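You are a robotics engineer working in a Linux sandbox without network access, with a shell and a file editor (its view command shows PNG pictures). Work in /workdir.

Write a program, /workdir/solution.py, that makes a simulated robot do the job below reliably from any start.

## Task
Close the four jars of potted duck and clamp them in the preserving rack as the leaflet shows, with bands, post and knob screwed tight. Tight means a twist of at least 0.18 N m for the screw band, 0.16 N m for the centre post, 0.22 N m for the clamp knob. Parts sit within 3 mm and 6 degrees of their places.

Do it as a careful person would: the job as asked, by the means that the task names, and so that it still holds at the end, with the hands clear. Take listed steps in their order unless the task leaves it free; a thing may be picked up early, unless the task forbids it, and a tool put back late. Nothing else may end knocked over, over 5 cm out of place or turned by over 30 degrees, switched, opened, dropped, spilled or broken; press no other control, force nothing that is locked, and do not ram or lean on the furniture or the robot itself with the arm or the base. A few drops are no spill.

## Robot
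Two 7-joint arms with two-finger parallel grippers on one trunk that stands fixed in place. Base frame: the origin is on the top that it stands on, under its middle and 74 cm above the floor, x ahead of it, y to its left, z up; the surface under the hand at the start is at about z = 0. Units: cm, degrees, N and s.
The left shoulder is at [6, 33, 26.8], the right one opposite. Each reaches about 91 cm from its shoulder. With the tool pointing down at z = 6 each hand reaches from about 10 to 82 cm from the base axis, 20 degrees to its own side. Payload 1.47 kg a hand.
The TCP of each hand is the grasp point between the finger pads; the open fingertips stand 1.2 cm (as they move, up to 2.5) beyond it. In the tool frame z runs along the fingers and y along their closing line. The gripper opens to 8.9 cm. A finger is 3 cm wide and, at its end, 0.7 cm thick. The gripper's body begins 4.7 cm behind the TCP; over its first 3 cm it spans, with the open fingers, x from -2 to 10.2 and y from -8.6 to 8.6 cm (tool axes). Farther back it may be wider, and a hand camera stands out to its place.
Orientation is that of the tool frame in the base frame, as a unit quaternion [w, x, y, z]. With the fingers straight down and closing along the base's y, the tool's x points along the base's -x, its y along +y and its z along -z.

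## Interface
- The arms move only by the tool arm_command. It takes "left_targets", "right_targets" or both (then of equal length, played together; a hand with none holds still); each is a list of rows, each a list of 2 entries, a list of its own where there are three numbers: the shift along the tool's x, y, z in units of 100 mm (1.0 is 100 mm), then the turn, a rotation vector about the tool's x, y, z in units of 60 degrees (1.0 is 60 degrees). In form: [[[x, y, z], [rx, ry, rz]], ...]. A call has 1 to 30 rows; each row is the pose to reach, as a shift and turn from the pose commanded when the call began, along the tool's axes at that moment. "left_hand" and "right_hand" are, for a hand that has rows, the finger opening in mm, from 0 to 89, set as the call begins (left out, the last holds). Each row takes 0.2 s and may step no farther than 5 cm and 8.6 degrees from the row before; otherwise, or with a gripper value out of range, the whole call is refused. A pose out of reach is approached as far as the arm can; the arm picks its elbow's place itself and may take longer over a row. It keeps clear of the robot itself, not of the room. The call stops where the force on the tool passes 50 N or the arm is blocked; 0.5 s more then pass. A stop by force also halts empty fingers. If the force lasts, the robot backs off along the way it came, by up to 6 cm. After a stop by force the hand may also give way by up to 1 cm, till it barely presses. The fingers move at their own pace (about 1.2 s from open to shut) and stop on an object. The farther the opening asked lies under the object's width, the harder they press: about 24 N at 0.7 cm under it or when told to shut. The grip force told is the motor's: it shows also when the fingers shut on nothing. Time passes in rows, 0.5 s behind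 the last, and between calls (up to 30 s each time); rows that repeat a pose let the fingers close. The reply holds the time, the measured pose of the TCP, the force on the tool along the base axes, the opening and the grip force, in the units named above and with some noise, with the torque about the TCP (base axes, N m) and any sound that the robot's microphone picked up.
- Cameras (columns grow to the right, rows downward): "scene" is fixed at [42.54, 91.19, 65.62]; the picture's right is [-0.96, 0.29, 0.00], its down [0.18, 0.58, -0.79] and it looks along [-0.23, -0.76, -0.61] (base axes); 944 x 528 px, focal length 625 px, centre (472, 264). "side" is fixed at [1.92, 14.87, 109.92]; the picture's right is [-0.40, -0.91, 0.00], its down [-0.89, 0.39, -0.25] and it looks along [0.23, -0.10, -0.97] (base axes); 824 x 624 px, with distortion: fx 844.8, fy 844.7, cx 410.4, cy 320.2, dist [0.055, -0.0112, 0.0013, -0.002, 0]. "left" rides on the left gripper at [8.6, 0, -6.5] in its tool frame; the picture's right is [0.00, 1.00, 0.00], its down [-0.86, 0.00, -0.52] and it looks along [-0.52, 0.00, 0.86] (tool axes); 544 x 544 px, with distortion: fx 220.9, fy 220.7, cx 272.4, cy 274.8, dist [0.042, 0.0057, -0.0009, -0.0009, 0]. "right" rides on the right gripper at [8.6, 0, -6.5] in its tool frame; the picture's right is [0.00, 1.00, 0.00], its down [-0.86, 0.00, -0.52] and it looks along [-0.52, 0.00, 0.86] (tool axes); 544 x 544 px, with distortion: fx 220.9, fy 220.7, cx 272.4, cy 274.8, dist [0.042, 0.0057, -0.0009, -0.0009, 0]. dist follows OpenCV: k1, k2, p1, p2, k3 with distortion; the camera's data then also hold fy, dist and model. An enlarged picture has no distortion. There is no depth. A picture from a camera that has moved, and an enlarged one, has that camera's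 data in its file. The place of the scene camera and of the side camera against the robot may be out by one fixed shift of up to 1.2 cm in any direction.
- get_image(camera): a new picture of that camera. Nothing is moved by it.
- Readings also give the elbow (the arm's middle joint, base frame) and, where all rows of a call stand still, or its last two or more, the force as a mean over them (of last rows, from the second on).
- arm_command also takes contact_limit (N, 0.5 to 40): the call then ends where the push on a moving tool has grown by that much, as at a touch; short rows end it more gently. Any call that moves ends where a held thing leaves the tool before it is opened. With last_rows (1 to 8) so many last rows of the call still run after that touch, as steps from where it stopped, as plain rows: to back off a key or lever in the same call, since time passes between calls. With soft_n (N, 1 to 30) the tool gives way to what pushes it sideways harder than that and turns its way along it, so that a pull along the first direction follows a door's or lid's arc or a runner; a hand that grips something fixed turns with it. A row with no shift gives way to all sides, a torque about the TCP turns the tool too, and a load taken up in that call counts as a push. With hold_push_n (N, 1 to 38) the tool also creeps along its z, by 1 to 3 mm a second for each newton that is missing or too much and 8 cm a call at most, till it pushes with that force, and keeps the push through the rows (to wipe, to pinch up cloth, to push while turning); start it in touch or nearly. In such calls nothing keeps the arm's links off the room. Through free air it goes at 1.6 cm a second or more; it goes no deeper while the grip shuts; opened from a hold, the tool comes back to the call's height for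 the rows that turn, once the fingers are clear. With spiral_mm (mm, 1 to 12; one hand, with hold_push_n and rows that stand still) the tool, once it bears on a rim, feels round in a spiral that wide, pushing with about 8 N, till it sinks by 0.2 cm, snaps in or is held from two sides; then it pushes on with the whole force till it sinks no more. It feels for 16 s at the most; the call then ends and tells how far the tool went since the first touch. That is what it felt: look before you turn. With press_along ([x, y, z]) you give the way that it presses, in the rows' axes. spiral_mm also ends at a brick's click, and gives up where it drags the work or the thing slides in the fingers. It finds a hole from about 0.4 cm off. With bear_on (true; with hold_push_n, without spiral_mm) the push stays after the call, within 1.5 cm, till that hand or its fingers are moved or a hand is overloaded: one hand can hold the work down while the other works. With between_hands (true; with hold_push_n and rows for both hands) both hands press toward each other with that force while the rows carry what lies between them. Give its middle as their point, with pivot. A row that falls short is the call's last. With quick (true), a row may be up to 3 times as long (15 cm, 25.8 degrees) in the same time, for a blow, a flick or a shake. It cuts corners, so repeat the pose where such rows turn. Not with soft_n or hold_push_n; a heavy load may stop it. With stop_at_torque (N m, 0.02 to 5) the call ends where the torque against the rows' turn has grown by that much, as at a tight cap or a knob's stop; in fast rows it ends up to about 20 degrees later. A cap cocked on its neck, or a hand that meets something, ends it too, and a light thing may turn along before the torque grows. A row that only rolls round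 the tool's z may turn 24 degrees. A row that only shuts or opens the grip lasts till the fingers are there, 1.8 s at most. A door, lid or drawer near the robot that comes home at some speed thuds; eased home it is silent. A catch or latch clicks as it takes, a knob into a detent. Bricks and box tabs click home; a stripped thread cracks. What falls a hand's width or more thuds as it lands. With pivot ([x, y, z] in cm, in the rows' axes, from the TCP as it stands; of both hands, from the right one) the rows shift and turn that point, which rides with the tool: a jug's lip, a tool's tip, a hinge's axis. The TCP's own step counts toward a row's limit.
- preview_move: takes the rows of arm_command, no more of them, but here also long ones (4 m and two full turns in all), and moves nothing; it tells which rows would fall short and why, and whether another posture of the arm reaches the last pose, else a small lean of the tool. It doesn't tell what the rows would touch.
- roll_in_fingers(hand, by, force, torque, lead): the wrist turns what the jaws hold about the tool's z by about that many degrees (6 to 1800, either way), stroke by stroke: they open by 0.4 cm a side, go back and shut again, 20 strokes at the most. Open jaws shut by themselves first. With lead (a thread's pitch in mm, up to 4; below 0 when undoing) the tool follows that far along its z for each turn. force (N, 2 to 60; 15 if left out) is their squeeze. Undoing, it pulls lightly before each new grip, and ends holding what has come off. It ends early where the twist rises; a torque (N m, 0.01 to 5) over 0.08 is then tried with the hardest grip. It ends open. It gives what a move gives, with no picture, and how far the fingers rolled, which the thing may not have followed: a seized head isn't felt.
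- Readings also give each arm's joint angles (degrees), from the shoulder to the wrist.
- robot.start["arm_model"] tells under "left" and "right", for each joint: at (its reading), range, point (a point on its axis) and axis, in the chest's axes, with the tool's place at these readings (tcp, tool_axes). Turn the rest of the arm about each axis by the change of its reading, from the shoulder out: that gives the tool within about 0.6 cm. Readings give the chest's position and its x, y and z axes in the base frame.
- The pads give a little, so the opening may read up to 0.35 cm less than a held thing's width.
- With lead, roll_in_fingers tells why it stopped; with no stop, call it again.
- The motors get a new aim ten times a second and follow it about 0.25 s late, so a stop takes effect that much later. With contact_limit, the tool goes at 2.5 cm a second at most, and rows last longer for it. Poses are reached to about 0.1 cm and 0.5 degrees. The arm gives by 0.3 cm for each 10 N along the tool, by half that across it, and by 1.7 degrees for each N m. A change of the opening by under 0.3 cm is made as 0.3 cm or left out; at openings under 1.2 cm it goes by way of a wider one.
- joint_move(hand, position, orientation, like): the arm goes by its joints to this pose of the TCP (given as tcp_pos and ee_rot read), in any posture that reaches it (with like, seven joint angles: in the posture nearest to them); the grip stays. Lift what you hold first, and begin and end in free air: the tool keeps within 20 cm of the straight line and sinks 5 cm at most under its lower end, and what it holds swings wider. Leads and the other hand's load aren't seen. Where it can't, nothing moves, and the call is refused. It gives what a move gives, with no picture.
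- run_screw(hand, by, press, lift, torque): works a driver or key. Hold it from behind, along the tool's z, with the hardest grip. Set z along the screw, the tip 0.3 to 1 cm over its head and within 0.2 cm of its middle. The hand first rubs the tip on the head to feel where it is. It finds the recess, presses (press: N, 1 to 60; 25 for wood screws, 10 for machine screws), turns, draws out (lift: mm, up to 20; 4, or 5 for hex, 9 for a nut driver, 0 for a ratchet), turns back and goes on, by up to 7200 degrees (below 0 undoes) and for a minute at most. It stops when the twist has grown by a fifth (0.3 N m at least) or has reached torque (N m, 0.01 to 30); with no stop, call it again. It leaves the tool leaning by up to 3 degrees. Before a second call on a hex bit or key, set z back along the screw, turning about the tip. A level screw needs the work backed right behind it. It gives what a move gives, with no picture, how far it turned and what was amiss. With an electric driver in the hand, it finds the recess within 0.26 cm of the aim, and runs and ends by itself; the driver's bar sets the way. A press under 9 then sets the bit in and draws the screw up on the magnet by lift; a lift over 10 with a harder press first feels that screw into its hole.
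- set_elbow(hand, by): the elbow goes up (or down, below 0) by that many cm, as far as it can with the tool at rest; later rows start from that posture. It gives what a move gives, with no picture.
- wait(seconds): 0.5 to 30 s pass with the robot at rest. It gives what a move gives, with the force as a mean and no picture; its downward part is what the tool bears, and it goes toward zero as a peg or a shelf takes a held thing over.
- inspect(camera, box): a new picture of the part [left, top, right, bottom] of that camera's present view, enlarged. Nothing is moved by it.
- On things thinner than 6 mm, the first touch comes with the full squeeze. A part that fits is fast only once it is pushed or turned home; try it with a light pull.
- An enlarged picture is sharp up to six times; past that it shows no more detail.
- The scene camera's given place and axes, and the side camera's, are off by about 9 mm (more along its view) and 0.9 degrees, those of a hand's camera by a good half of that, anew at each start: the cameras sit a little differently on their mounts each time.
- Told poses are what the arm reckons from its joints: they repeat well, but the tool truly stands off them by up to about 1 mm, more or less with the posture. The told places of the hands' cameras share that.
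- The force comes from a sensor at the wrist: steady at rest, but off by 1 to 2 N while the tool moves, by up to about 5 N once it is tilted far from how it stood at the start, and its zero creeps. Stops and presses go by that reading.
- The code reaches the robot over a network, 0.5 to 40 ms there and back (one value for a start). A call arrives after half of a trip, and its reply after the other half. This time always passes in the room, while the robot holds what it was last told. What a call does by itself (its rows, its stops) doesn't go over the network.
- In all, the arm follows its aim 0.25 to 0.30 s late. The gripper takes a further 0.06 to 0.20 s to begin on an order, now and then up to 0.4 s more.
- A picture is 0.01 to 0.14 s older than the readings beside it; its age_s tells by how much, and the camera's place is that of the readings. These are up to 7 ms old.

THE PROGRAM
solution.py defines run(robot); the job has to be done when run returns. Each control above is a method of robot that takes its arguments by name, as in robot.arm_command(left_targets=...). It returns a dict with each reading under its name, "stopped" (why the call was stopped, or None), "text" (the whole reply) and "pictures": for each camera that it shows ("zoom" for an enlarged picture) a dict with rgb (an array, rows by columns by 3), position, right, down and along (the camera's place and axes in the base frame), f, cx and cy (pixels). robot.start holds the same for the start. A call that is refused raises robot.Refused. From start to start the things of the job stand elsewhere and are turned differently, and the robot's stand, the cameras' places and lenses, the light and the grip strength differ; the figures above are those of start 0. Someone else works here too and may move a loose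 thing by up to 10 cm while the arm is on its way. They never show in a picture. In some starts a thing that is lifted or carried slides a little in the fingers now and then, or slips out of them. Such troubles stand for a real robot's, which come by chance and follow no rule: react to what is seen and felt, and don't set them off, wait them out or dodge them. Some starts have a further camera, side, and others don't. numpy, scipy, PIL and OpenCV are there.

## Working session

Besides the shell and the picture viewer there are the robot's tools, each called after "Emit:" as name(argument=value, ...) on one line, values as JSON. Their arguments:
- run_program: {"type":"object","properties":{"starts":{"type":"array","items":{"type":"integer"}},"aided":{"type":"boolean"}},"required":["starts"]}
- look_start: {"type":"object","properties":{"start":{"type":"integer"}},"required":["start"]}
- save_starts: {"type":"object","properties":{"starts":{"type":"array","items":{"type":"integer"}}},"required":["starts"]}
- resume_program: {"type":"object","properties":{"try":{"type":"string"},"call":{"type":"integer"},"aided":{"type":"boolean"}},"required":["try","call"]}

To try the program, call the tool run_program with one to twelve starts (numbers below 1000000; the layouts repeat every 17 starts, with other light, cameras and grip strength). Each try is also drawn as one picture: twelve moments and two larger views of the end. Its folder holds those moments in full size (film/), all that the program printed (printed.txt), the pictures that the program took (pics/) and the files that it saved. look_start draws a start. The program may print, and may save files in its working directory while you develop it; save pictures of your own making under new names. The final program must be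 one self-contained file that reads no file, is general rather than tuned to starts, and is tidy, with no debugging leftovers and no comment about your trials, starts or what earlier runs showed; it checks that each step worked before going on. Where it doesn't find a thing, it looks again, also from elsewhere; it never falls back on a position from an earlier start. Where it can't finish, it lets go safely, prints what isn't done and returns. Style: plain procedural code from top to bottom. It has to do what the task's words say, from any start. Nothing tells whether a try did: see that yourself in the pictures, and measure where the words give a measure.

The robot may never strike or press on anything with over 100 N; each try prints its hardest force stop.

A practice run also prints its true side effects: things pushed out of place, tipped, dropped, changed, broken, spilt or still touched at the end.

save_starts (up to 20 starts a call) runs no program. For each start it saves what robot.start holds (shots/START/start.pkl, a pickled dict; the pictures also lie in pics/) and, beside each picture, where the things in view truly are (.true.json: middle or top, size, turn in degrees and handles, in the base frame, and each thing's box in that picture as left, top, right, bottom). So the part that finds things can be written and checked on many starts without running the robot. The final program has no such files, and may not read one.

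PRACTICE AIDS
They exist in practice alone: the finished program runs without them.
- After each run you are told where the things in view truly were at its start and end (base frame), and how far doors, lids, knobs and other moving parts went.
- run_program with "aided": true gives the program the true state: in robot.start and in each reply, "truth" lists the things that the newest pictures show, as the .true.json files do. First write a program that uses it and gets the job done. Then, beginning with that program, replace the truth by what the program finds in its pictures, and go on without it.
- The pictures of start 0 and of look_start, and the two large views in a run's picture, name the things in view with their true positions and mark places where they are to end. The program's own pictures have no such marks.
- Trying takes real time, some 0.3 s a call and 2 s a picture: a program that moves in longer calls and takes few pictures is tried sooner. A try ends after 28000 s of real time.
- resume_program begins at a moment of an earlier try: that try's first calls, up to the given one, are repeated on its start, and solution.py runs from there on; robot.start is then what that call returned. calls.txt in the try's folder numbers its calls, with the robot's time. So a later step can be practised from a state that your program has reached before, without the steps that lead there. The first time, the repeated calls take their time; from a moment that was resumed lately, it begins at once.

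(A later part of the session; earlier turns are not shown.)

```bash
cd /workdir && sed -n 420,760p dev/main.py
```

```text
def enlarged(hand, box):
    return rig["robot"].inspect(camera=hand, box=[int(edge) for edge in box])["pictures"]["zoom"]


def wide_view(hand):
    """One sharp picture of all that a hand's camera sees beyond the fingers, joined from six."""
    focal, centre, rgb = 640, 820, np.zeros((1060, 1640, 3), np.uint8)
    for left in (0, 177, 354):
        for upper in (0, 160):
            shot = enlarged(hand, (left, upper, left + 190, upper + 190))
            scale = focal / shot["f"]
            shift = centre - scale * np.array([shot["cx"], shot["cy"]]) + (scale - 1) / 2
            cv2.warpAffine(shot["rgb"], np.c_[scale * np.eye(2), shift], rgb.shape[1::-1], rgb,
                           borderMode=cv2.BORDER_TRANSPARENT)
    return as_view(hand, dict(shot, rgb=rgb, f=focal, cx=centre, cy=centre))


def close_view(hand, kind, pose, margin=1.5):
    """An enlarged picture of the place where a thing is thought to be."""
    camera = rig["robot"].start["pictures"][hand]
    corners = [(x * (radius + margin), y * (radius + margin), height) for radius, low, high in PARTS[kind]["body"]
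               for height in (low, high) for x, y in ((1, 0), (-1, 0), (0, 1), (0, -1))]
    seen = carry(inv(tool(hand) @ rig["lens"][hand] @ rig["mount"][hand]) @ pose, np.array(corners))
    rays = seen[:, :2] / np.maximum(seen[:, 2:], 1)
    at = rays * (1 + 0.045 * np.minimum((rays ** 2).sum(1, keepdims=True), 2)) * camera["f"] + (camera["cx"], camera["cy"])
    size = camera["rgb"].shape[0]
    half = np.clip(np.ptp(at, axis=0).max() / 2, 46, size / 2)
    middle = np.clip((at.min(0) + at.max(0)) / 2, half, size - half)
    return as_view(hand, enlarged(hand, np.r_[middle - half, middle + half]))


def pixels(view, poses, points):
    seen = carry((inv(view["pose"]) @ poses).astype(np.float32), points.astype(np.float32))
    return seen[..., :2] / np.maximum(seen[..., 2:], 0.1) * np.float32(view["f"]) + view["centre"].astype(np.float32)


def outline(looks, eye):
    """Points and tangents of the edges that show to an eye in the thing's frame."""
    points, tangents = [], []
    for x, y, radius, height in looks.get("circles", []):
        angles = np.linspace(0, 2 * np.pi, int(min(4 + 16 * radius, 44)), endpoint=False) + 0.7 * height
        points.append(np.stack([x + radius * np.cos(angles), y + radius * np.sin(angles), 0 * angles + height], 1))
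        tangents.append(np.stack([-np.sin(angles), np.cos(angles), 0 * angles], 1))
    lines = list(looks.get("lines", []))
    for radius, low, high in looks.get("walls", []):
        if norm(eye[:2]) > 1.5 * radius:
            for angle in np.arctan2(eye[Y], eye[X]) + np.array([-1, 1]) * np.arccos(radius / norm(eye[:2])):
                lines.append([(radius * np.cos(angle), radius * np.sin(angle), height) for height in (low, high)])
    for start, end in np.array(lines):
        points.append(np.linspace(start, end, int(min(3 + 2.5 * norm(end - start), 42)))[1:-1])
        tangents.append(np.tile((end - start) / norm(end - start), (len(points[-1]), 1)))
    points, tangents = np.concatenate(points), np.concatenate(tangents)
    rays, shown = eye - points + 1e-6, np.ones(len(points), bool)
    for x, y, inner, outer, low, high in looks.get("opaque", []):
        reach = (np.linspace(low + 0.02, high - 0.02, 24)[:, None] - points[:, Z]) / rays[:, Z]
        radius = norm(points[:, :2] + reach[..., None] * rays[:, :2] - (x, y), axis=2)
        shown &= ~((reach > 0) & (reach < 1) & (radius > inner + 0.03) & (radius < outer - 0.03)).any(0)
    return points[shown], tangents[shown]


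def support(view, poses, edges, slack):
    """For each pose, the share of an outline that lies on edges of the picture, within slack pixels."""
    points, tangents = edges
    at = pixels(view, poses, points)
    run = pixels(view, poses, points + 0.05 * tangents) - at
    direction = np.rint(np.arctan2(run[..., 1], run[..., 0]) / np.pi * DIRECTIONS).astype(int) % DIRECTIONS
    height, width = view["rgb"].shape[:2]
    column, row = np.clip(at[..., 0], 0, width - 1).astype(int), np.clip(at[..., 1], 0, height - 1).astype(int)
    inside = (column > 0) & (column < width - 1) & (row > 0) & (row < height - 1)
    return (inside / (1 + (view["distances"][direction, row, column].astype(np.float32) / slack) ** 2)).mean(-1)


def fit(view, kind, pose, spread, tries=3, rounds=28):
    """The pose near a guess at which a thing's outline suits the picture best, and how well it does.

    spread tells how uncertain the guess is, as shifts of its top face and turns about it.
    """
    spread = np.maximum(spread, 1e-4)
    pivot = up(LOOKS[kind]["face"][1])
    scale = view["f"] / max((inv(view["pose"]) @ pose @ pivot)[Z, 3], 5)
    random = np.random.default_rng(0)
    results = []
    for attempt in range(tries):
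        mean, cover, found = np.zeros(6), np.diag(spread ** 2), pose
        if attempt % 3 == 1:
            cover[3:5, 3:5] *= 0.01
        coarse = max(spread[X] * scale * (0.2 if attempt % 3 == 2 else 0.5), 2)
        for k, slack in enumerate(np.geomspace(coarse, 1.5, rounds)):
            if k % 7 == 0:
                edges = outline(LOOKS[kind], (inv(found) @ view["pose"])[:3, 3])
            steps = random.multivariate_normal(mean, cover, 240, check_valid="ignore")
            scores = support(view, pose @ pivot @ nudge(steps) @ inv(pivot), edges, slack)
            scores -= 0.005 * ((steps / spread) ** 2).sum(1)
            best = steps[np.argsort(-scores)[:30]]
            cover = 0.3 * cover + 0.7 * (best - mean).T @ (best - mean) / len(best)
            mean = best.mean(0)
            found = pose @ pivot @ nudge(mean) @ inv(pivot)
        results.append((float(support(view, found, edges, 2)) - 0.005 * ((mean / spread) ** 2).sum(), attempt, found))
    score, _, found = max(results)
    return found, score


def colour_suits(view, kind, poses):
    """Whether the top face at each pose has the colour of that kind of thing."""
    radius, height = LOOKS[kind]["face"]
    ring = carry(turned(np.arange(0, 360, 45)), np.array([[radius, 0, height]]))[:, 0]
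    at = pixels(view, poses, np.r_[ring, [[0, 0, height]]])
    at = np.clip(at, 0, np.array(view["rgb"].shape[1::-1]) - 1).astype(int)
    samples = view["rgb"][at[..., 1], at[..., 0]] + 1.0
    red, green, blue = np.moveaxis(np.median(samples[..., :-1, :], -2), -1, 0)
    middle = samples[..., -1, :].sum(-1) / (red + green + blue)
    grey = (green > 0.8 * red) & (green < 1.2 * red) & (blue > 0.75 * green)
    return {"jar": (green > 0.75 * red) & (blue < 0.86 * green) & (blue > 0.25 * green),
            "lid": (green > 0.9 * red) & (blue > 0.76 * green) & (green > 80),
            "band": (blue < 0.45 * green) | ((red > 235) & (middle < 0.8)),
            "knob": (green < 0.5 * red) | ((red > 200) & (green < 0.85 * red) & (blue > 0.85 * green)),
            "post": grey, "cross": grey}.get(kind, red > 0)


def doubt(kind, shift, tilt):
    tilt = min(tilt, 1) if kind in ("rack", "leaflet") else tilt
    return [shift, shift, shift, tilt, tilt, 3 * (kind in ("rack", "cross", "leaflet"))]


def refit(view, kind, pose, shift):
    """Fits a thing that may be tilted, starting both from a guess and from that guess set level."""
    face = up(LOOKS[kind]["face"][1])
    guesses = (pose, upright(pose @ face) @ inv(face))
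    return max((fit(view, kind, guess, doubt(kind, shift, 10)) for guess in guesses), key=lambda each: each[1])


def candidates(view, kind):
    """Poses at which a thing of a kind may be standing in a wide view, each with its score."""
    looks = LOOKS[kind]
    height = looks["face"][1]
    keyed = kind in ("rack", "cross")
    level = 0 if kind in ("rack", "leaflet") else 0.45
    xs, ys = np.arange(42 if kind == "leaflet" else -9, 62, 0.35), np.arange(-52, 84, 0.35)
    spots = np.stack(np.meshgrid(xs, ys, level, indexing="ij"), -1)[:, :, 0]
    at = pixels(view, up(height), spots)
    inside = ((at > 5) & (at < np.array(view["rgb"].shape[1::-1]) - 5)).all(2)
    rims = dict(circles=[circle for circle in looks["circles"] if circle[:2] == (0, 0)]) if keyed else looks
    edges = [each[::2] for each in outline(rims, np.array([0, 0, 50.0]))]
    slack = 0.25 * view["f"] / (view["pose"][Z, 3] - height)
    scores = np.zeros(inside.shape, np.float32)
    scores[inside] = np.concatenate([support(view, poses, edges, slack) * colour_suits(view, kind, poses)
                                     for poses in np.array_split(frame(spots[inside]), 30)])
    peaks = (scores == cv2.dilate(scores, np.ones((9, 9)))) & (scores > 0.35)
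    found = []
    for spot in spots[peaks][np.argsort(-scores[peaks])[:PARTS[kind]["count"] + (8 if level else 0)]]:
        poses = frame(spot, spin(Z, np.arange(-45, 45, 3.0) if keyed else np.zeros(1)))
        pose = poses[support(view, poses, outline(looks, view["pose"][:3, 3] - spot), slack).argmax()]
        found.append(fit(view, kind, pose, doubt(kind, 0.6, 12), rounds=21))
    return sorted(found, key=lambda each: -each[1])


# ---------------------------------------------------------------- finding things

def known(kind, fitted=False):
    return [thing for thing in things if thing["kind"] == kind and thing["fitted"] == fitted]


def forget(thing):
    things[:] = [each for each in things if each is not thing]


def covers(view, thing, point):
    """Whether a point lies, in a view, in front of or behind a thing."""
    ray = point - view["pose"][:3, 3]
    for radius, low, high in PARTS[thing["kind"]]["body"][-1:] if thing["kind"] == "cross" else PARTS[thing["kind"]]["body"]:
        axis = carry(thing["pose"], np.linspace([0, 0, low], [0, 0, high], 6)) - view["pose"][:3, 3]
        if norm(np.cross(axis, ray / norm(ray)), axis=1).min() < radius + 0.3:
            return True
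    return False


def printed(point):
    """Whether a point lies on or behind the leaflet, whose drawings look like the parts."""
    spots = [inv(leaflet["pose"]) @ np.r_[point, 1] for leaflet in known("leaflet")]
    return any(spot[X] > -0.5 and abs(spot[Y]) < 22 for spot in spots)


def look_around(hand, kinds):
    """Enters the things of these kinds that a hand's camera sees from where it is."""
    wide = wide_view(hand)
    for kind in kinds:
        for pose, score in candidates(wide, kind):
            thing = dict(kind=kind, pose=pose, score=score, fitted=False, failures=[])
            same = [each for each in things if each["kind"] == kind and norm(top(each) - top(thing)) < 3]
            hidden = any(covers(wide, each, top(thing)) for each in things
                         if each["kind"] not in (kind, "rack") and each["score"] > score - 0.1)
            if score < 0.45 or hidden or any(each["fitted"] or each["score"] > 0.7 for each in same):
                continue
            if kind != "leaflet":
                if printed(top(thing)):
                    continue
                view = close_view(hand, kind, pose)
                thing["pose"], thing["score"] = refit(view, kind, pose, 0.4)
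                if not colour_suits(view, kind, thing["pose"]) or abs(thing["pose"][Z, 3] - 0.5) > 2:
                    continue
            if thing["score"] > max([PARTS[kind]["sure"]] + [each["score"] for each in same]):
                for each in same:
                    forget(each)
                things.append(thing)
        spare = PARTS[kind]["count"] - len(known(kind, fitted=True))
        for thing in sorted(known(kind), key=lambda each: -each["score"])[spare:]:
            forget(thing)


def lookouts():
    """Tool poses that overlook the table: first from above, then from lower down and aslant."""
    high = [(hand, pointing([23, y, 44], 0, 14)) for hand, y in (("left", 16), ("left", 58), ("right", 2), ("right", -20))]
    low = [(hand, pointing([x, y, 32], yaw * SIDE[hand], 5))
           for hand, x, y, yaw in (("left", 38, 30, 60), ("left", 32, 60, -40), ("right", 40, -18, 50), ("right", 22, -6, -20))]
    return high + low


def missing(kinds):
    return [kind for kind in kinds if len(known(kind)) + len(known(kind, fitted=True)) < PARTS[kind]["count"]]


def survey(kinds):
    """Looks from one place after another till all the things of these kinds are known."""
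    for hand, pose in lookouts():
        if not missing(kinds):
            return
        if bring(hand, rest_posture(hand, pose)):
            look_around(hand, kinds)


def calibrate(hand, rack):
    """Finds how a hand's camera truly sits on its mount, from views of the rack all round the tool's axis."""
    around = obstacles(hand)
    heading = bearing(SHOULDER[hand], rack["pose"][:3, 3])
    for pitch in (0, 20, 40):
        aim = pointing(rack["pose"][:3, 3], heading, pitch)
        poses = [aim @ turned(roll) @ frame([-aside, 0, -distance])
                 for roll, aside, distance in ((-135, 0, 17), (-45, 0, 22), (45, 0, 17), (135, 0, 22), (80, 6, 20))]
        plans = [best_way(hand, [[pose]], 8.9, around) for pose in poses]
        if all(cost < 15 for cost, _, _ in plans):
            break
    cameras, sights = [], []
    for _, _, joints in plans:
        if joints and bring(hand, joints[0]):
            view = close_view(hand, "rack", rack["pose"])
            pose, score = fit(view, "rack", rack["pose"], [0.7, 0.7, 0.7, 1.5, 1.5, 2], rounds=35)
            if score > 0.55:
                cameras.append(view["pose"] @ inv(rig["mount"][hand]))
                sights.append(inv(view["pose"]) @ pose)
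    if len(sights) < 4:
        return False
    corners = np.array([(x, y, PLATE) for x in (-7, 7) for y in (-7, 7)])

    def errors(step):
        points = carry(np.array(cameras) @ nudge(step) @ np.array(sights), corners)
        return np.r_[(points - points.mean(0)).ravel(), (points[..., Z] - PLATE).ravel(), 0.04 * step]

    solution = least_squares(errors, np.zeros(6), loss="soft_l1", f_scale=0.05)
    if np.abs(solution.fun).max() > 0.25:
        return False
    rig["mount"][hand] = nudge(solution.x)
    rack["pose"] = upright(cameras[0] @ rig["mount"][hand] @ sights[0])
    rack["pose"][Z, 3] = 0
    return True


def take_stock():
    """Calibrates both hand cameras on the rack and finds all the parts."""
    for hand in SIDE:
        for _ in range(3):
            survey(["rack"])
            if missing(["rack"]):
                raise RuntimeError("the rack is not to be seen")
            if calibrate(hand, known("rack")[0]):
                break
            forget(known("rack")[0])
        else:
            raise RuntimeError(f"the {hand} camera could not be calibrated")
    for hand, pose in lookouts()[:4]:
        if bring(hand, rest_posture(hand, pose)):
            look_around(hand, [kind for kind in LOOKS if kind != "rack"])
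    survey(list(LOOKS))


# ---------------------------------------------------------------- taking hold

def grips(kind, pitch):
    """The tool poses, in a part's frame, that hold it at a pitch."""
    part = PARTS[kind]
    yaws = np.arange(0, 360, 90 if kind == "cross" else 15)
    return turned(yaws) @ pointing([0, 0, part["at"]], 0, pitch) @ up(part["bite"] - finger_length(part["width"]))


def standoff(kind):
    """From a grip back to where the fingertips are clear of the part."""
    part = PARTS[kind]
    return up(part["at"] - part["bite"] - part["body"][-1][2] - 1.5)


def shunned(hand, thing, poses):
    """A cost for tool poses that are like those in which a hand has failed with a thing."""
    cost = np.zeros(len(poses))
    for failed in [pose for each, pose in thing["failures"] if each == hand]:
        angles = Rotation.from_matrix((inv(failed) @ poses)[:, :3, :3]).magnitude()
        cost += 1.5 + 5 * np.exp(-(angles / 0.6) ** 2)
    return cost


def fail(hand, thing, pose):
    thing["failures"].append((hand, pose))
    return False


def plan_hold(hand, thing, pitch, roll=0):
    """The best way for a hand to take hold of a thing at a pitch: its cost, the grip and the posture to start in."""
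    kind = thing["kind"]
    holds = grips(kind, pitch)
    inner = thing["pose"] @ holds
    outer = inner @ standoff(kind)
    cost, index, joints = best_way(hand, np.stack([hovering(outer), outer, inner], 1), PARTS[kind]["width"] + 1.6,
                                   obstacles(hand, [thing]), 0.15 * abs(pitch) + shunned(hand, thing, inner), roll)
    return (cost, holds[index], joints[0]) if joints else (np.inf, None, None)


def plan_release(hand, thing, grip, goal):
    """The best way to bring a held thing to a goal: its cost, the goal as turned for it and the posture to start in."""
    kind = thing["kind"]
    goals = goal @ turned(np.arange(0, 360, 90 if kind == "cross" else 15))
    ways = np.stack([hovering(goals @ grip), goals @ up(PARTS[kind]["entry"] + 1.5) @ grip, goals @ grip], 1)
    cost, index, joints = best_way(hand, ways, PARTS[kind]["width"] + 1.2, obstacles(hand, [thing]),
                                   shunned(hand, thing, ways[:, -1]))
    return (cost, goals[index], joints[0]) if joints else (np.inf, None, None)


def choose_hold(thing, goal=None, roll=0, hands=tuple(SIDE)):
    """The best hand, grip and starting posture for a thing that is to be carried to a goal, or turned by roll."""
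    best = (np.inf, None)
    for pitch in PITCHES:
        for hand in hands:
```

```bash
cd /workdir && sed -n 760,1080p dev/main.py; cat dev/trace.py; cat build.sh
```

```text
        for hand in hands:
            if abs(pitch) <= PARTS[thing["kind"]]["slant"] and 0.15 * abs(pitch) < best[0] - 3:
                cost, grip, joints = plan_hold(hand, thing, pitch, roll)
                if goal is not None and cost < best[0]:
                    cost += plan_release(hand, thing, grip, goal)[0]
                if cost < best[0]:
                    best = (cost, (hand, grip, joints))
    return best


def sight(hand, thing, tilt=False):
    """Measures anew where a thing stands, from close by; tells whether it is there."""
    kind = thing["kind"]
    view = close_view(hand, kind, thing["pose"])
    if tilt:
        pose, score = refit(view, kind, thing["pose"], 0.3)
    elif thing["fitted"] or kind == "rack":
        pose, score = fit(view, kind, thing["pose"], np.multiply(doubt(kind, 0.3, 0), [1, 1, 0.1, 0, 0, 0.3]))
    else:
        pose, score = fit(view, kind, thing["pose"], doubt(kind, 0.5, 0))
    if score > PARTS[kind]["sure"] - 0.15:
        thing["pose"] = pose
    return score > PARTS[kind]["sure"] - 0.15


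def apart(pose, other, distance, angle):
    """Whether two poses of a round thing differ by more than a distance or an angle."""
    return norm(pose[:3, 3] - other[:3, 3]) > distance or lean(inv(pose) @ other) > angle


def gripping(hand, kind):
    return -0.45 < rig["now"][hand + "_finger_gap"] - PARTS[kind]["width"] < 0.3


def reach_for(hand, thing, grip, joints):
    """Brings the open fingers round a thing, looking at it on the way; tells whether they got there."""
    kind, planned = thing["kind"], thing["pose"]
    if not bring(hand, joints):
        return fail(hand, thing, planned @ grip)
    set_gap(hand, PARTS[kind]["width"] + 1.6)
    for near in (False, True):
        if not sight(hand, thing, tilt=near and not thing["fitted"]):
            thing["lost"] = True
            return False
        if apart(planned @ grip, thing["pose"] @ grip, 1.5, 7):
            return False
        if glide(hand, thing["pose"] @ grip @ standoff(kind), 1, contact_limit=6):
            return fail(hand, thing, planned @ grip)
    glide(hand, thing["pose"] @ grip, 0.3, contact_limit=5)
    return not apart(tool(hand), thing["pose"] @ grip, 0.35, 3) or fail(hand, thing, planned @ grip)


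def let_go(hand, kind):
    """Opens the fingers and draws them back from a part."""
    set_gap(hand, PARTS[kind]["width"] + 1.2)
    rig["held"][hand] = None
    glide(hand, tool(hand) @ standoff(kind), 1)


def holding(hand):
    """Measures how the held part sits in the fingers; tells whether it is still there."""
    thing, grip = rig["held"][hand]
    kind = thing["kind"]
    if gripping(hand, kind):
        square = turned(bearing((0, 0), grip[:3, Y]) - 90)
        guess = tool(hand) @ inv(grip) @ square
        pose, score = fit(close_view(hand, kind, guess, 1), kind, guess, [0.4, 0.08, 0.4, 1.5, 8, 3 * (kind == "cross")])
        if score > 0.3:
            rig["held"][hand] = (thing, square @ inv(pose) @ tool(hand))
        return True
    rig["held"][hand] = None
    thing["lost"] = True
    return False


def pick_up(hand, thing, grip, joints):
    if not reach_for(hand, thing, grip, joints):
        return False
    set_gap(hand, PARTS[thing["kind"]]["width"] - 0.8)
    if not gripping(hand, thing["kind"]):
        let_go(hand, thing["kind"])
        return fail(hand, thing, tool(hand))
    rig["held"][hand] = (thing, grip)
    glide(hand, up(2) @ tool(hand), 0.5)
    rise(hand)
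    return holding(hand)


# ---------------------------------------------------------------- putting parts in place

def held_pose(hand):
    return tool(hand) @ inv(rig["held"][hand][1])


def lower_onto(hand, goal):
    """Lowers the held part from just over its seat till it bears; tells whether it went home."""
    part = PARTS[rig["held"][hand][0]["kind"]]
    grip = rig["held"][hand][1]
    for _ in range(2):
        glide(hand, goal @ up(part["entry"] + 0.4) @ grip, 0.5, contact_limit=5)
    glide(hand, goal @ up(-0.2) @ grip, 0.1, contact_limit=4)
    if held_pose(hand)[Z, 3] > goal[Z, 3] + part["rest"] + 0.3:
        steer(hand, np.zeros((3, 6)), hold_push_n=6, spiral_mm=3, press_along=(-tool(hand)[Z, :3]).tolist())
    return held_pose(hand)[Z, 3] < goal[Z, 3] + part["rest"] + 0.3


def set_on(hand, seat, offset):
    """Carries the held part to its place on a seat and lets it go there; tells whether it sits."""
    thing = rig["held"][hand][0]
    kind = thing["kind"]
    for _ in range(3):
        _, goal, joints = plan_release(hand, thing, rig["held"][hand][1], seat["pose"] @ offset)
        if goal is None:
            return False
        turned_offset = inv(seat["pose"]) @ goal
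        if not bring(hand, joints):
            fail(hand, thing, goal @ rig["held"][hand][1])
            continue
        if not holding(hand) or not sight(hand, seat):
            return False
        goal = seat["pose"] @ turned_offset
        glide(hand, goal @ up(PARTS[kind]["entry"] + 1.5) @ rig["held"][hand][1], 1.5, contact_limit=6)
        if not holding(hand):
            return False
        if lower_onto(hand, goal):
            let_go(hand, kind)
            thing["pose"] = goal @ up(PARTS[kind]["rest"])
            thing["lost"] = not sight(hand, thing, tilt=True)
            thing["fitted"] = not thing["lost"] and not apart(thing["pose"], goal @ up(PARTS[kind]["rest"]), 0.4, 6)
            if thing["fitted"]:
                thing["pose"] = goal @ up(PARTS[kind]["rest"])
            return thing["fitted"]
        rise(hand)
        if not holding(hand):
            return False
    return False


def install(kind, seat, offset):
    """Fetches a part of a kind and sets it on a seat."""
    for _ in range(14):
        survey([kind])
        goal = seat["pose"] @ offset
        plans = [(*choose_hold(thing, goal), thing) for thing in known(kind)]
        cost, plan, thing = min(plans, key=lambda each: each[0], default=(np.inf, None, None))
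        if plan is None:
            raise RuntimeError(f"no {kind} is to be seen within reach")
        hand, grip, joints = plan
        thing["lost"] = False
        if pick_up(hand, thing, grip, joints) and set_on(hand, seat, offset):
            return thing
        if rig["held"][hand]:
            raise RuntimeError(f"the {kind} does not go into its place")
        if thing["lost"]:
            forget(thing)
            rise(hand)
            glide(hand, up(6) @ tool(hand))
            look_around(hand, [kind])
    raise RuntimeError(f"the {kind} could not be put in its place")


# ---------------------------------------------------------------- screwing

def reach_to_turn(thing, roll):
    """Brings a hand's open fingers round a fitted part, along its axis; returns the hand and the grip."""
    for _ in range(4):
        plans = [(*plan_hold(hand, thing, 0, roll), hand) for hand in SIDE]
        cost, grip, joints, hand = min(plans, key=lambda each: each[0])
        if grip is not None and reach_for(hand, thing, grip, joints):
            return hand, grip
    raise RuntimeError(f"the {thing['kind']} cannot be reached to screw it")


def screw_home(thing):
    """Screws the post or the knob down till it is tight."""
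    kind, part = thing["kind"], PARTS[thing["kind"]]
    hand, _ = reach_to_turn(thing, 90)
    for _ in range(5):
        stop = order("roll_in_fingers", hand=hand, by=1800, force=15, torque=1.35 * part["tight"], lead=1)
        if stop:
            break
    let_go(hand, kind)
    thing["pose"] = thing["pose"] @ up(-part["rest"])
    sight(hand, thing, tilt=True)
    thing["pose"] = upright(thing["pose"])


def run_down(band):
    """Spins a band down its thread, pressing on it so that the jar stands still."""
    part, stroke = PARTS["band"], 180
    hand, grip = reach_to_turn(band, stroke)
    start = band["pose"] @ grip
    for done in range(0, 540, stroke):
        glide(hand, start @ up(part["rest"] * done / 540), 0.5)
        set_gap(hand, part["width"] - 0.8)
        steer(hand, [(0, 0, 0, 0, 0, max(angle, 0)) for angle in range(-24, stroke + 1, 12)], hold_push_n=8)
        set_gap(hand, part["width"] + 1)
        steer(hand, [(0, 0, 0, 0, 0, -angle) for angle in range(20, stroke + 1, 20)])
    let_go(hand, "band")
    band["pose"] = band["pose"] @ up(-part["rest"])
    sight(hand, band, tilt=True)
    band["pose"] = upright(band["pose"])


def plan_tightening(rack, jar, band, stroke):
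    """Chooses a hand that holds a jar from the side and a grip for the other hand on its band."""
    best = (np.inf, None)
    outward = bearing(rack["pose"][:3, 3], jar["pose"][:3, 3])
    for holder, twister in OTHER.items():
        beside = obstacles(holder, [jar])
        for heading in outward + 180 + np.arange(-70, 71, 10):
            hold = pointing((jar["pose"] @ up(3.7))[:3, 3], heading, 75) @ up(-1.2)
            way = [hovering(hold @ up(-7)), hold @ up(-7), hold @ up(-3.5), hold]
            cost, _, holder_joints = best_way(holder, [way], 7.2, beside, limit=min(best[0], BLOCKED))
            if not holder_joints:
                continue
            start = frame(band["pose"][:3, 3], spin(Z, heading + stroke / 2))
            inner = start @ np.array([grips("band", pitch)[0] for pitch in (0, -15, -30)])
            outer = inner @ standoff("band")
            ways = np.stack([hovering(outer), outer, start @ turned(-stroke) @ inv(start) @ inner, inner], 1)
            more, index, twister_joints = best_way(twister, ways, 6.3, obstacles(twister, [jar, band], holder_joints[1]),
                                                   np.array([0, 2, 4]), stroke)
            if twister_joints and cost + more < best[0]:
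                grip = inv(band["pose"]) @ inner[index]
                best = (cost + more, (holder, inv(band["pose"]) @ hold, holder_joints[0], grip, twister_joints[0]))
    return best[1]


def twist_felt(hand, thing):
    """The torque on a hand about a thing's upright axis, in N m."""
    lever = (tool(hand)[:3, 3] - thing["pose"][:3, 3]) / 100
    return (rig["now"][hand + "_ft_torque"] + np.cross(lever, rig["now"][hand + "_wrist_force"]))[Z]


def twist_tight(hand, band, stroke):
    """Turns a band in small steps till the wrist feels that it is tight; tells whether it did."""
    part, start = PARTS["band"], tool(hand)
    step = as_step(inv(start) @ band["pose"] @ turned(-2) @ inv(band["pose"]) @ start)
    for _ in range(20):
        steer(hand, np.zeros((3, 6)))
        slack = twist_felt(hand, band)
        set_gap(hand, part["width"] - 0.8)
        for _ in range(stroke // 2):
            steer(hand, [step] * 4)
            if twist_felt(hand, band) - slack > 1.45 * part["tight"]:
                return True
        set_gap(hand, part["width"] + 1)
        glide(hand, start)
    return False


def tighten(rack, jar, band):
    """Tightens a band with one hand while the other holds its jar."""
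    stroke = 30
    plan = plan_tightening(rack, jar, band, stroke)
    if plan is None:
        raise RuntimeError("a jar cannot be held to tighten its band")
    holder, hold, holder_joints, grip, twister_joints = plan
    twister = OTHER[holder]
    bring(holder, holder_joints)
    set_gap(holder, 7.2)
    glide(holder, band["pose"] @ hold @ up(-7), 1.5, contact_limit=8)
    sight(holder, band)
    glide(holder, band["pose"] @ hold @ up(-5), 1, contact_limit=8)
    glide(holder, band["pose"] @ hold, 0.4, contact_limit=6)
    set_gap(holder, PARTS["jar"]["width"] - 0.8)
    travel(twister, twister_joints)
    set_gap(twister, PARTS["band"]["width"] + 1.2)
    for _ in range(2):
        sight(twister, band)
        glide(twister, band["pose"] @ grip @ standoff("band"), 1, contact_limit=6)
    glide(twister, band["pose"] @ grip, 0.3, contact_limit=5)
    tight = twist_tight(twister, band, stroke)
    let_go(twister, "band")
    park(twister)
    set_gap(holder, 7.2)
    glide(holder, tool(holder) @ up(-7), 1)
    rise(holder)
    if not tight:
        raise RuntimeError("a band does not come tight")


# ---------------------------------------------------------------- the job

def begin(robot):
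    things.clear()
    rig.update(robot=robot, now=robot.start, held=dict.fromkeys(SIDE), mount=dict.fromkeys(SIDE, frame()))
    rig["lens"] = {hand: inv(tool(hand)) @ camera_pose(robot.start["pictures"][hand]) for hand in SIDE}
    rig["parked"] = {hand: rest_posture(hand, pointing([28, 74 * side, 36], 62 * side)) for hand, side in SIDE.items()}


def assemble():
    take_stock()
    rack = known("rack")[0]
    post = install("post", rack, up(PLATE))
    screw_home(post)
    jars = [install("jar", rack, frame([x, y, PLATE])) for x, y in RINGS]
    lids = [install("lid", jar, up(6.56)) for jar in jars]
    bands = []
    for lid in lids:
        bands.append(install("band", lid, up(-0.51)))
        run_down(bands[-1])
    for jar, band in zip(jars, bands):
        tighten(rack, jar, band)
    cross = install("cross", post, up(8.14))
    screw_home(install("knob", cross, up(1.8)))


def run(robot):
    begin(robot)
    try:
        assemble()
    except (RuntimeError, robot.Refused) as trouble:
        print("Not done:", trouble)
    for hand in SIDE:
        park(hand)


# ================= development tracing =================
import pickle, time, traceback
np.set_printoptions(precision=2, suppress=True, linewidth=200)
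_t = dict(n=0)
def _log(*a): print('[%4.0f]' % rig['now']['time_s'], *a, flush=True)
def _pose(p): return '%s lean %.1f' % (p[:3, 3], lean(p))
def _draw(view, kind, pose, name):
    im = (255 * (view['rgb'][:, :, ::-1] / 255.) ** 0.8).astype(np.uint8).copy()
    for u in pixels(view, pose, outline(LOOKS[kind], (inv(pose) @ view['pose'])[:3, 3])[0]):
        cv2.circle(im, (int(u[0]), int(u[1])), 1, (255, 0, 255), -1)
    cv2.imwrite(name + '.jpg', im, [1, 85])
def _things():
    for t in things: _log('   thing', t['kind'], 'fitted' if t['fitted'] else '', (t['pose'] @ up(PARTS[t['kind']]['body'][-1][2] / 2 if PARTS[t['kind']]['body'] else 0))[:3, 3], 'lean %.0f score %.2f' % (lean(t['pose']), t['score']))
_order = order
def order(control, **a):
    try: s = _order(control, **a)
    except Exception as e:
        _log('REFUSED', control, {k: np.round(v, 1).tolist() if k in ('position', 'like') else v for k, v in a.items() if 'targets' not in k}, str(e)[:200]); raise
    n = rig['now']; h = a.get('hand') or ('left' if 'left_targets' in a else 'right')
    skip = ('time_s', 'left_', 'right_', 'chest')
    ex = ' | '.join(l for l in n['text'].split('\n') if l and not l.startswith(skip) and 'allow a turn' not in l)
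    q = np.array(n[h + '_joint angles'])
    d = ' DIFF %.0f' % np.abs(q - a['like']).max() if 'like' in a and np.abs(q - a['like']).max() > 15 else ''
    _log(control[:5], h[0], {k: v for k, v in a.items() if k not in ('hand', 'position', 'orientation', 'like') and 'targets' not in k} or '', n[h + '_tcp_pos'], 'q', q.round().astype(int).tolist(), 'gap', n[h + '_finger_gap'], 'F', n[h + '_wrist_force'], 'Tz', n[h + '_ft_torque'][2], d, 'STOP ' + s if s else '', ex[:250])
    return s
_fit = fit
def fit(view, kind, pose, spread, *a, **k):
    p, s = _fit(view, kind, pose, spread, *a, **k)
    if view['rgb'].shape[1] < 1000:
        _t['n'] += 1; d = inv(pose) @ p
        _log('  fit#%d' % _t['n'], kind, _pose(p), 'score %.2f' % s, 'delta', as_step(d)); _draw(view, kind, p, 'fit%03d_%s' % (_t['n'], kind))
    return p, s
_calibrate = calibrate
def calibrate(hand, rack):
    ok = _calibrate(hand, rack); _log('MOUNT', hand, ok, as_step(rig['mount'][hand]).round(4).tolist()); return ok

def _wrap(name, show):
    f = globals()[name]
    def g(*a, **k):
        _log('>>', name, show(*a, **k)); r = f(*a, **k)
        _log('<<', name, r if isinstance(r, (bool, np.bool_)) else '')
        return r
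    globals()[name] = g
_wrap('install', lambda kind, *a, **k: kind)
_wrap('pick_up', lambda hand, thing, grip, *a: '%s %s %s pitch %.0f' % (hand, thing['kind'], _pose(thing['pose']), 180 - lean(grip)))
_wrap('set_on', lambda hand, *a: hand)
_wrap('lower_onto', lambda hand, goal: '%s goal %s' % (hand, goal[:3, 3]))
_wrap('screw_home', lambda thing: thing['kind'])
_wrap('run_down', lambda *a: '')
_wrap('tighten', lambda *a: '')
_wrap('twist_tight', lambda hand, *a: hand)
_wrap('look_around', lambda hand, kinds: '%s %s' % (hand, kinds))
_run = run
def run(robot):
    import sys
    try: _run(robot)
    except Exception: traceback.print_exc(file=sys.stdout)
    _things(); print('-' * 3000)
#!/bin/sh
cd /workdir && cat dev/main.py dev/trace.py > solution.py && python3 -c "import ast;ast.parse(open('solution.py').read())" && echo built
```

```bash
cd /workdir && for s in 0 1 2 3; do echo == $s; grep -n -A22 ">> screw_home knob" runs/017_start$s/printed.txt | cut -c1-420; done; ls runs/017_start0 | head -20; tail -5 runs/017_start0/calls.txt
```

```text
== 0
937:[1477] >> screw_home knob
938-[1479] arm_c l  [31.67, 16.73, 21.96] q [31, -33, 1, 148, 1, 65, 133] gap 4.99 F [0.0, 0.9, -0.3] Tz -0.02   
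939-[1483] joint l  [28.0, 74.01, 36.02] q [-48, -2, -14, 98, 0, 84, 0] gap 4.99 F [0.0, 1.3, -0.3] Tz -0.02   
940-[1486] joint r  [29.94, -28.49, 31.97] q [-2, -48, 7, 140, 6, 87, -2] gap 7.2 F [0.3, -0.2, -0.2] Tz 0.01   
941-[1488] joint r  [31.8, 16.88, 21.93] q [60, 18, 3, 95, -1, 67, -8] gap 7.2 F [0.3, -0.2, 0.0] Tz 0.01   
942-[1489] arm_c r {'right_hand': 54.0} [31.86, 16.84, 22.04] q [60, 18, 3, 96, -1, 66, -8] gap 5.4 F [0.2, -0.2, -0.3] Tz 0.01   
943-[1489]   fit#268 knob [31.71 16.92 11.21] lean 0.0 score 0.83 delta [ 0.07 -0.07 -0.02  0.    0.    0.  ]
944-[1492] arm_c r {'contact_limit': 6} [31.67, 16.88, 17.21] q [60, 20, 3, 100, -1, 60, -7] gap 5.4 F [0.2, 0.0, 0.5] Tz 0.02   
945-[1492]   fit#269 knob [31.69 16.89 11.14] lean 0.0 score 0.80 delta [ 0.03  0.02 -0.08 -0.    0.    0.  ]
946-[1493] arm_c r {'contact_limit': 6} [31.7, 16.95, 17.18] q [60, 20, 3, 100, -1, 59, -7] gap 5.4 F [0.2, 0.0, 0.1] Tz 0.01   
947-[1495] arm_c r {'contact_limit': 5} [31.64, 16.8, 14.29] q [60, 22, 3, 103, -1, 55, -7] gap 5.4 F [0.2, -0.1, 0.1] Tz 0.01   
948-[1562] roll_ r {'by': 1800, 'force': 15, 'torque': 0.29700000000000004, 'lead': 1} [31.76, 16.93, 14.11] q [65, 23, -3, 102, 3, 56, 160] gap 5.71 F [0.0, -0.2, 0.0] Tz 0.01   fingers rolled: 1070.0 | strokes: 7
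949-[1627] roll_ r {'by': 1800, 'force': 15, 'torque': 0.29700000000000004, 'lead': 1} [31.72, 17.0, 13.89] q [63, 23, 0, 102, 0, 55, 162] gap 5.69 F [0.0, -0.1, -0.1] Tz 0.01   fingers rolled: 900.0 | strokes: 6
950-[1666] roll_ r {'by': 1800, 'force': 15, 'torque': 0.29700000000000004, 'lead': 1} [31.79, 16.95, 13.88] q [52, 23, 12, 102, -6, 56, 84] gap 5.64 F [-0.1, -0.2, 0.0] Tz 0.0  STOP it turns too hard, or the strokes slip, at about 0.27 N m fingers rolled: 259.0 | strokes: 4 | stopped: it turns too hard, or the strokes slip, at about 0.27 N m
951-[1667] arm_c r {'right_hand': 50.0} [31.79, 16.95, 13.87] q [52, 23, 12, 102, -6, 56, 84] gap 4.96 F [-0.1, -0.2, 0.0] Tz 0.0   
952-[1668] arm_c r  [31.83, 16.96, 16.66] q [52, 21, 13, 100, -5, 60, 84] gap 4.96 F [0.1, -0.3, -0.2] Tz 0.0   
953-[1668]   fit#270 knob [31.67 16.92 10.54] lean 0.1 score 0.89 delta [ 0.01 -0.03  0.1   0.05  0.06  0.  ]
954-[1668]   fit#271 knob [31.67 16.92 10.54] lean 0.1 score 0.89 delta [ 0.01 -0.03  0.1   0.04  0.06  0.  ]
955-[1668] << screw_home 
956-[1669] joint l  [28.01, 74.0, 36.03] q [-48, -2, -14, 98, 0, 84, 0] gap 4.99 F [-0.2, 0.9, 0.0] Tz -0.01   
957-[1670] arm_c r  [31.81, 16.95, 21.98] q [52, 19, 13, 95, -4, 67, 83] gap 4.96 F [-0.1, -0.1, 0.0] Tz 0.01   
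958-[1672] joint r  [29.92, -28.62, 31.94] q [-7, -48, 10, 140, 8, 88, 40] gap 4.96 F [0.0, -0.1, -0.1] Tz 0.01   
959-[1675] joint r  [28.04, -73.92, 36.0] q [-79, -2, 17, 98, 1, 85, 0] gap 4.96 F [0.0, 0.1, 0.0] Tz 0.01   
== 1
977:[1476] >> screw_home knob
978-[1478] joint r  [27.96, -74.0, 36.0] q [-78, -2, 16, 98, 1, 84, 0] gap 7.16 F [0.1, 0.3, 0.5] Tz -0.01   
979-[1479] arm_c l  [35.49, 20.08, 21.92] q [23, -29, 1, 145, 1, 63, -63] gap 5.0 F [0.4, 1.3, -0.7] Tz 0.01   
980-[1482] joint l  [35.59, 20.26, 22.01] q [22, -29, 1, 145, 1, 63, 42] gap 5.0 F [0.5, 0.9, -0.3] Tz 0.0   
981-[1483] arm_c l {'left_hand': 54.0} [35.59, 20.26, 22.01] q [22, -29, 1, 145, 1, 63, 42] gap 5.4 F [0.4, 0.9, -0.5] Tz 0.0   
982-[1483]   fit#287 knob [35.5  20.23 11.2 ] lean 0.0 score 0.86 delta [ 0.02 -0.04 -0.02 -0.    0.    0.  ]
983-[1486] arm_c l {'contact_limit': 6} [35.47, 20.24, 17.16] q [22, -26, 2, 151, 1, 54, 42] gap 5.4 F [0.0, 1.3, -0.7] Tz 0.02   
984-[1486]   fit#288 knob [35.5  20.23 11.2 ] lean 0.0 score 0.87 delta [ 0.    0.01 -0.   -0.    0.    0.  ]
985-[1487] arm_c l {'contact_limit': 6} [35.45, 20.23, 17.31] q [22, -25, 2, 151, 1, 55, 42] gap 5.4 F [0.1, 1.5, -0.5] Tz 0.01   
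986-[1490] arm_c l {'contact_limit': 5} [35.52, 20.2, 14.36] q [22, -22, 2, 154, 1, 48, 42] gap 5.4 F [0.1, 1.5, -0.4] Tz 0.01   
987-[1557] roll_ l {'by': 1800, 'force': 15, 'torque': 0.29700000000000004, 'lead': 1} [35.49, 20.17, 13.96] q [84, -41, -60, 151, -40, 60, -176] gap 5.69 F [0.1, 1.1, -0.5] Tz 0.01   fingers rolled: 1150.0 | strokes: 7
988-[1622] roll_ l {'by': 1800, 'force': 15, 'torque': 0.29700000000000004, 'lead': 1} [35.55, 20.18, 13.66] q [85, -42, -60, 151, -41, 60, -175] gap 5.69 F [0.3, 1.6, -0.9] Tz 0.0   fingers rolled: 900.0 | strokes: 6
989-[1670] roll_ l {'by': 1800, 'force': 15, 'torque': 0.29700000000000004, 'lead': 1} [35.54, 20.13, 13.61] q [41, -22, -18, 154, -8, 48, -33] gap 5.69 F [0.5, 1.7, -0.6] Tz 0.0  STOP the twist at the wrist rose to the torque asked for fingers rolled: 238.0 | strokes: 5 | stopped: the twist at the wrist rose to the torque asked for
990-[1671] arm_c l {'left_hand': 50.0} [35.55, 20.15, 13.61] q [41, -22, -18, 154, -8, 48, -33] gap 5.0 F [0.6, 1.7, -0.5] Tz 0.01   
991-[1672] arm_c l  [35.58, 20.15, 16.41] q [41, -25, -17, 151, -8, 54, -33] gap 5.0 F [0.3, 1.8, -0.7] Tz 0.01   
992-[1672]   fit#289 knob [35.5  20.25 10.58] lean 0.5 score 0.88 delta [-0.01 -0.01  0.08 -0.41 -0.29 -0.  ]
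993-[1672]   fit#290 knob [35.5  20.25 10.58] lean 0.5 score 0.88 delta [-0.01 -0.01  0.08 -0.41 -0.29 -0.  ]
994-[1672] << screw_home 
995-[1674] arm_c l  [35.56, 20.15, 22.03] q [40, -29, -15, 144, -8, 65, -33] gap 5.0 F [0.3, 1.7, -0.5] Tz 0.01   
996-[1676] joint l  [27.98, 74.0, 36.04] q [-47, -2, -14, 98, -1, 84, 1] gap 5.0 F [0.6, 1.6, -0.5] Tz 0.0   
997-[1677] joint r  [27.95, -74.01, 36.0] q [-78, -2, 16, 98, 1, 84, 0] gap 7.2 F [-0.2, 0.0, 0.6] Tz -0.01   
998-[1677]    thing rack  [35.56 20.18  1.05] lean 0 score 0.88
999-[1677]    thing leaflet  [53.16 22.48 -0.64] lean 2 score 0.86
== 2
971:[1513] >> screw_home knob
972-[1515] arm_c r  [34.34, 7.82, 21.98] q [53, 6, 3, 111, 0, 63, 66] gap 5.01 F [0.1, 0.0, -0.3] Tz 0.0   
973-[1519] joint r  [34.33, 7.86, 22.01] q [50, 6, 5, 112, -1, 63, -114] gap 5.01 F [-0.1, -0.1, -0.5] Tz -0.01   
974-[1520] arm_c r {'right_hand': 54.0} [34.33, 7.86, 22.01] q [50, 6, 5, 112, -1, 63, -114] gap 5.4 F [0.0, -0.1, -0.3] Tz -0.01   
975-[1520]   fit#285 knob [34.28  7.77 11.24] lean 0.0 score 0.81 delta [-0.12  0.05 -0.03 -0.   -0.    0.  ]
976-[1523] arm_c r {'contact_limit': 6} [34.36, 7.82, 17.28] q [50, 9, 6, 116, -1, 56, -114] gap 5.4 F [0.2, 0.1, -0.2] Tz -0.01   
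977-[1523]   fit#286 knob [34.33  7.78 11.2 ] lean 0.0 score 0.85 delta [ 0.03 -0.04 -0.04 -0.   -0.   -0.  ]
978-[1524] arm_c r {'contact_limit': 6} [34.21, 7.75, 17.24] q [50, 8, 6, 116, -1, 55, -113] gap 5.4 F [0.1, -0.2, -0.4] Tz -0.01   
979-[1527] arm_c r {'contact_limit': 5} [34.34, 7.77, 14.4] q [54, 11, 1, 118, 0, 51, -114] gap 5.4 F [0.2, -0.1, -0.4] Tz -0.01   
980-[1594] roll_ r {'by': 1800, 'force': 15, 'torque': 0.29700000000000004, 'lead': 1} [34.32, 7.75, 14.13] q [50, 10, 6, 119, -2, 50, 158] gap 5.68 F [0.4, 0.1, -0.5] Tz -0.01   fingers rolled: 1170.0 | strokes: 7
981-[1659] roll_ r {'by': 1800, 'force': 15, 'torque': 0.29700000000000004, 'lead': 1} [34.32, 7.67, 13.91] q [46, 11, 10, 119, -3, 50, 158] gap 5.68 F [0.2, -0.3, -0.4] Tz -0.01   fingers rolled: 900.0 | strokes: 6
982-[1720] roll_ r {'by': 1800, 'force': 15, 'torque': 0.29700000000000004, 'lead': 1} [34.36, 7.72, 13.79] q [30, 12, 26, 119, -8, 50, 2] gap 5.6 F [0.3, -0.4, -0.3] Tz -0.01  STOP the twist at the wrist rose to the torque asked for fingers rolled: 592.0 | strokes: 6 | stopped: the twist at the wrist rose to the torque asked for
983-[1721] arm_c r {'right_hand': 50.0} [34.36, 7.72, 13.79] q [30, 12, 26, 119, -8, 50, 2] gap 5.01 F [0.1, -0.4, -0.2] Tz -0.01   
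984-[1722] arm_c r  [34.29, 7.78, 16.6] q [30, 10, 27, 117, -6, 54, 1] gap 5.01 F [0.1, -0.4, -0.4] Tz -0.01   
985-[1722]   fit#287 knob [34.3   7.67 10.44] lean 0.3 score 0.87 delta [-0.1  -0.03 -0.06  0.02 -0.31  0.  ]
986-[1722]   fit#288 knob [34.3   7.67 10.44] lean 0.3 score 0.87 delta [-0.1  -0.03 -0.06  0.02 -0.31  0.  ]
987-[1722] << screw_home 
988-[1723] arm_c r  [34.24, 7.72, 21.98] q [30, 6, 27, 112, -4, 62, -1] gap 5.01 F [0.0, -0.9, -0.4] Tz -0.02   
989-[1725] joint r  [31.03, -33.18, 31.98] q [-18, -47, 12, 139, 8, 87, -9] gap 5.01 F [0.4, -0.1, -0.1] Tz -0.02   
990-[1727] joint r  [27.97, -74.0, 36.04] q [-84, -2, 22, 98, 1, 85, 0] gap 5.01 F [0.2, -0.3, -0.3] Tz -0.01   
991-[1727]    thing rack  [34.37  7.73  1.04] lean 0 score 0.88
992-[1727]    thing leaflet  [53.8   6.79 -0.4 ] lean 2 score 0.79
993-[1727]    thing cross fitted [34.37  7.85  9.67] lean 0 score 0.96
== 3
959:[1511] >> screw_home knob
960-[1513] arm_c r  [39.61, 10.25, 21.95] q [50, 15, 2, 99, -1, 66, -36] gap 4.99 F [-0.2, 1.1, 0.9] Tz 0.0   
961-[1515] joint r  [33.74, -31.88, 32.01] q [-10, -41, 7, 136, 6, 84, -18] gap 4.99 F [0.0, 1.0, 0.9] Tz -0.01   
962-[1517] joint r  [27.97, -74.06, 36.03] q [-79, -2, 17, 98, 1, 84, 0] gap 4.99 F [0.1, 1.0, 1.1] Tz 0.0   
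963-[1520] joint l  [39.58, 10.27, 21.98] q [35, -12, 0, 130, 0, 61, 123] gap 4.55 F [-0.1, 0.4, 0.3] Tz -0.02   
964-[1521] arm_c l {'left_hand': 54.0} [39.62, 10.31, 21.98] q [34, -11, 0, 130, 0, 61, 124] gap 5.36 F [0.0, 0.7, 0.7] Tz -0.02   
965-[1521]   fit#270 knob [39.6  10.33 11.29] lean 0.0 score 0.81 delta [ 0.04  0.03 -0.01  0.   -0.   -0.  ]
966-[1524] arm_c l {'contact_limit': 6} [39.64, 10.34, 17.35] q [34, -8, 0, 136, 0, 52, 122] gap 5.36 F [-0.1, 0.4, 0.6] Tz -0.01   
967-[1524]   fit#271 knob [39.58 10.3  11.22] lean 0.0 score 0.80 delta [-0.03  0.02 -0.07 -0.   -0.   -0.  ]
968-[1525] arm_c l {'contact_limit': 6} [39.59, 10.26, 17.24] q [34, -8, 0, 135, 0, 53, 124] gap 5.36 F [-0.4, 0.5, 0.6] Tz -0.01   
969-[1528] arm_c l {'contact_limit': 5} [39.58, 10.3, 14.38] q [34, -6, 0, 138, 0, 47, 124] gap 5.36 F [-0.2, 0.5, 0.5] Tz -0.01   
970-[1596] roll_ l {'by': 1800, 'force': 15, 'torque': 0.29700000000000004, 'lead': 1} [39.59, 10.32, 14.17] q [31, -6, 3, 139, 2, 46, -158] gap 5.67 F [0.0, 0.6, 0.5] Tz -0.01   fingers rolled: 1180.0 | strokes: 7
971-[1661] roll_ l {'by': 1800, 'force': 15, 'torque': 0.29700000000000004, 'lead': 1} [39.6, 10.33, 13.94] q [26, -5, 7, 139, 2, 46, -149] gap 5.67 F [-0.2, 0.1, 0.3] Tz -0.01   fingers rolled: 890.0 | strokes: 6
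972-[1690] roll_ l {'by': 1800, 'force': 15, 'torque': 0.29700000000000004, 'lead': 1} [39.57, 10.35, 13.86] q [25, -5, 9, 139, 3, 46, -124] gap 5.67 F [-0.3, 0.2, 0.6] Tz -0.01  STOP the twist at the wrist rose to the torque asked for fingers rolled: 162.0 | strokes: 3 | stopped: the twist at the wrist rose to the torque asked for
973-[1691] arm_c l {'left_hand': 50.0} [39.57, 10.34, 13.86] q [25, -5, 9, 139, 3, 46, -124] gap 4.97 F [0.2, 0.4, 0.4] Tz -0.01   
974-[1692] arm_c l  [39.55, 10.46, 16.7] q [25, -8, 8, 137, 3, 51, -124] gap 4.97 F [-0.2, 0.6, 0.4] Tz -0.01   
975-[1692]   fit#272 knob [39.63 10.3  10.56] lean 0.1 score 0.87 delta [ 0.01 -0.05  0.03 -0.03  0.08  0.  ]
976-[1692]   fit#273 knob [39.63 10.3  10.56] lean 0.1 score 0.87 delta [ 0.01 -0.05  0.04 -0.04  0.08  0.  ]
977-[1692] << screw_home 
978-[1693] arm_c l  [39.58, 10.5, 21.99] q [25, -12, 8, 132, 3, 60, -125] gap 4.97 F [-0.4, 0.5, 0.3] Tz 0.0   
979-[1697] joint l  [27.97, 74.02, 35.99] q [-43, -2, -18, 98, -1, 84, 1] gap 4.97 F [-0.1, 0.3, 0.5] Tz -0.01   
980-[1698] joint r  [27.97, -74.02, 36.02] q [-79, -2, 17, 98, 1, 84, 0] gap 4.99 F [0.0, 1.0, 1.1] Tz -0.01   
981-[1698]    thing rack  [39.59 10.27  1.08] lean 0 score 0.92
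calls.txt
film
film.png
fit001_rack.jpg
fit002_rack.jpg
fit003_rack.jpg
fit004_rack.jpg
fit005_rack.jpg
fit006_rack.jpg
fit007_rack.jpg
fit008_rack.jpg
fit009_rack.jpg
fit010_rack.jpg
fit011_rack.jpg
fit012_rack.jpg
fit013_cross.jpg
fit014_cross.jpg
fit015_knob.jpg
fit016_knob.jpg
fit017_knob.jpg
742 1667.9 s inspect
743 1669.1 s joint_move
744 1670.1 s arm_command
745 1672.2 s joint_move
746 1675.2 s joint_move
```

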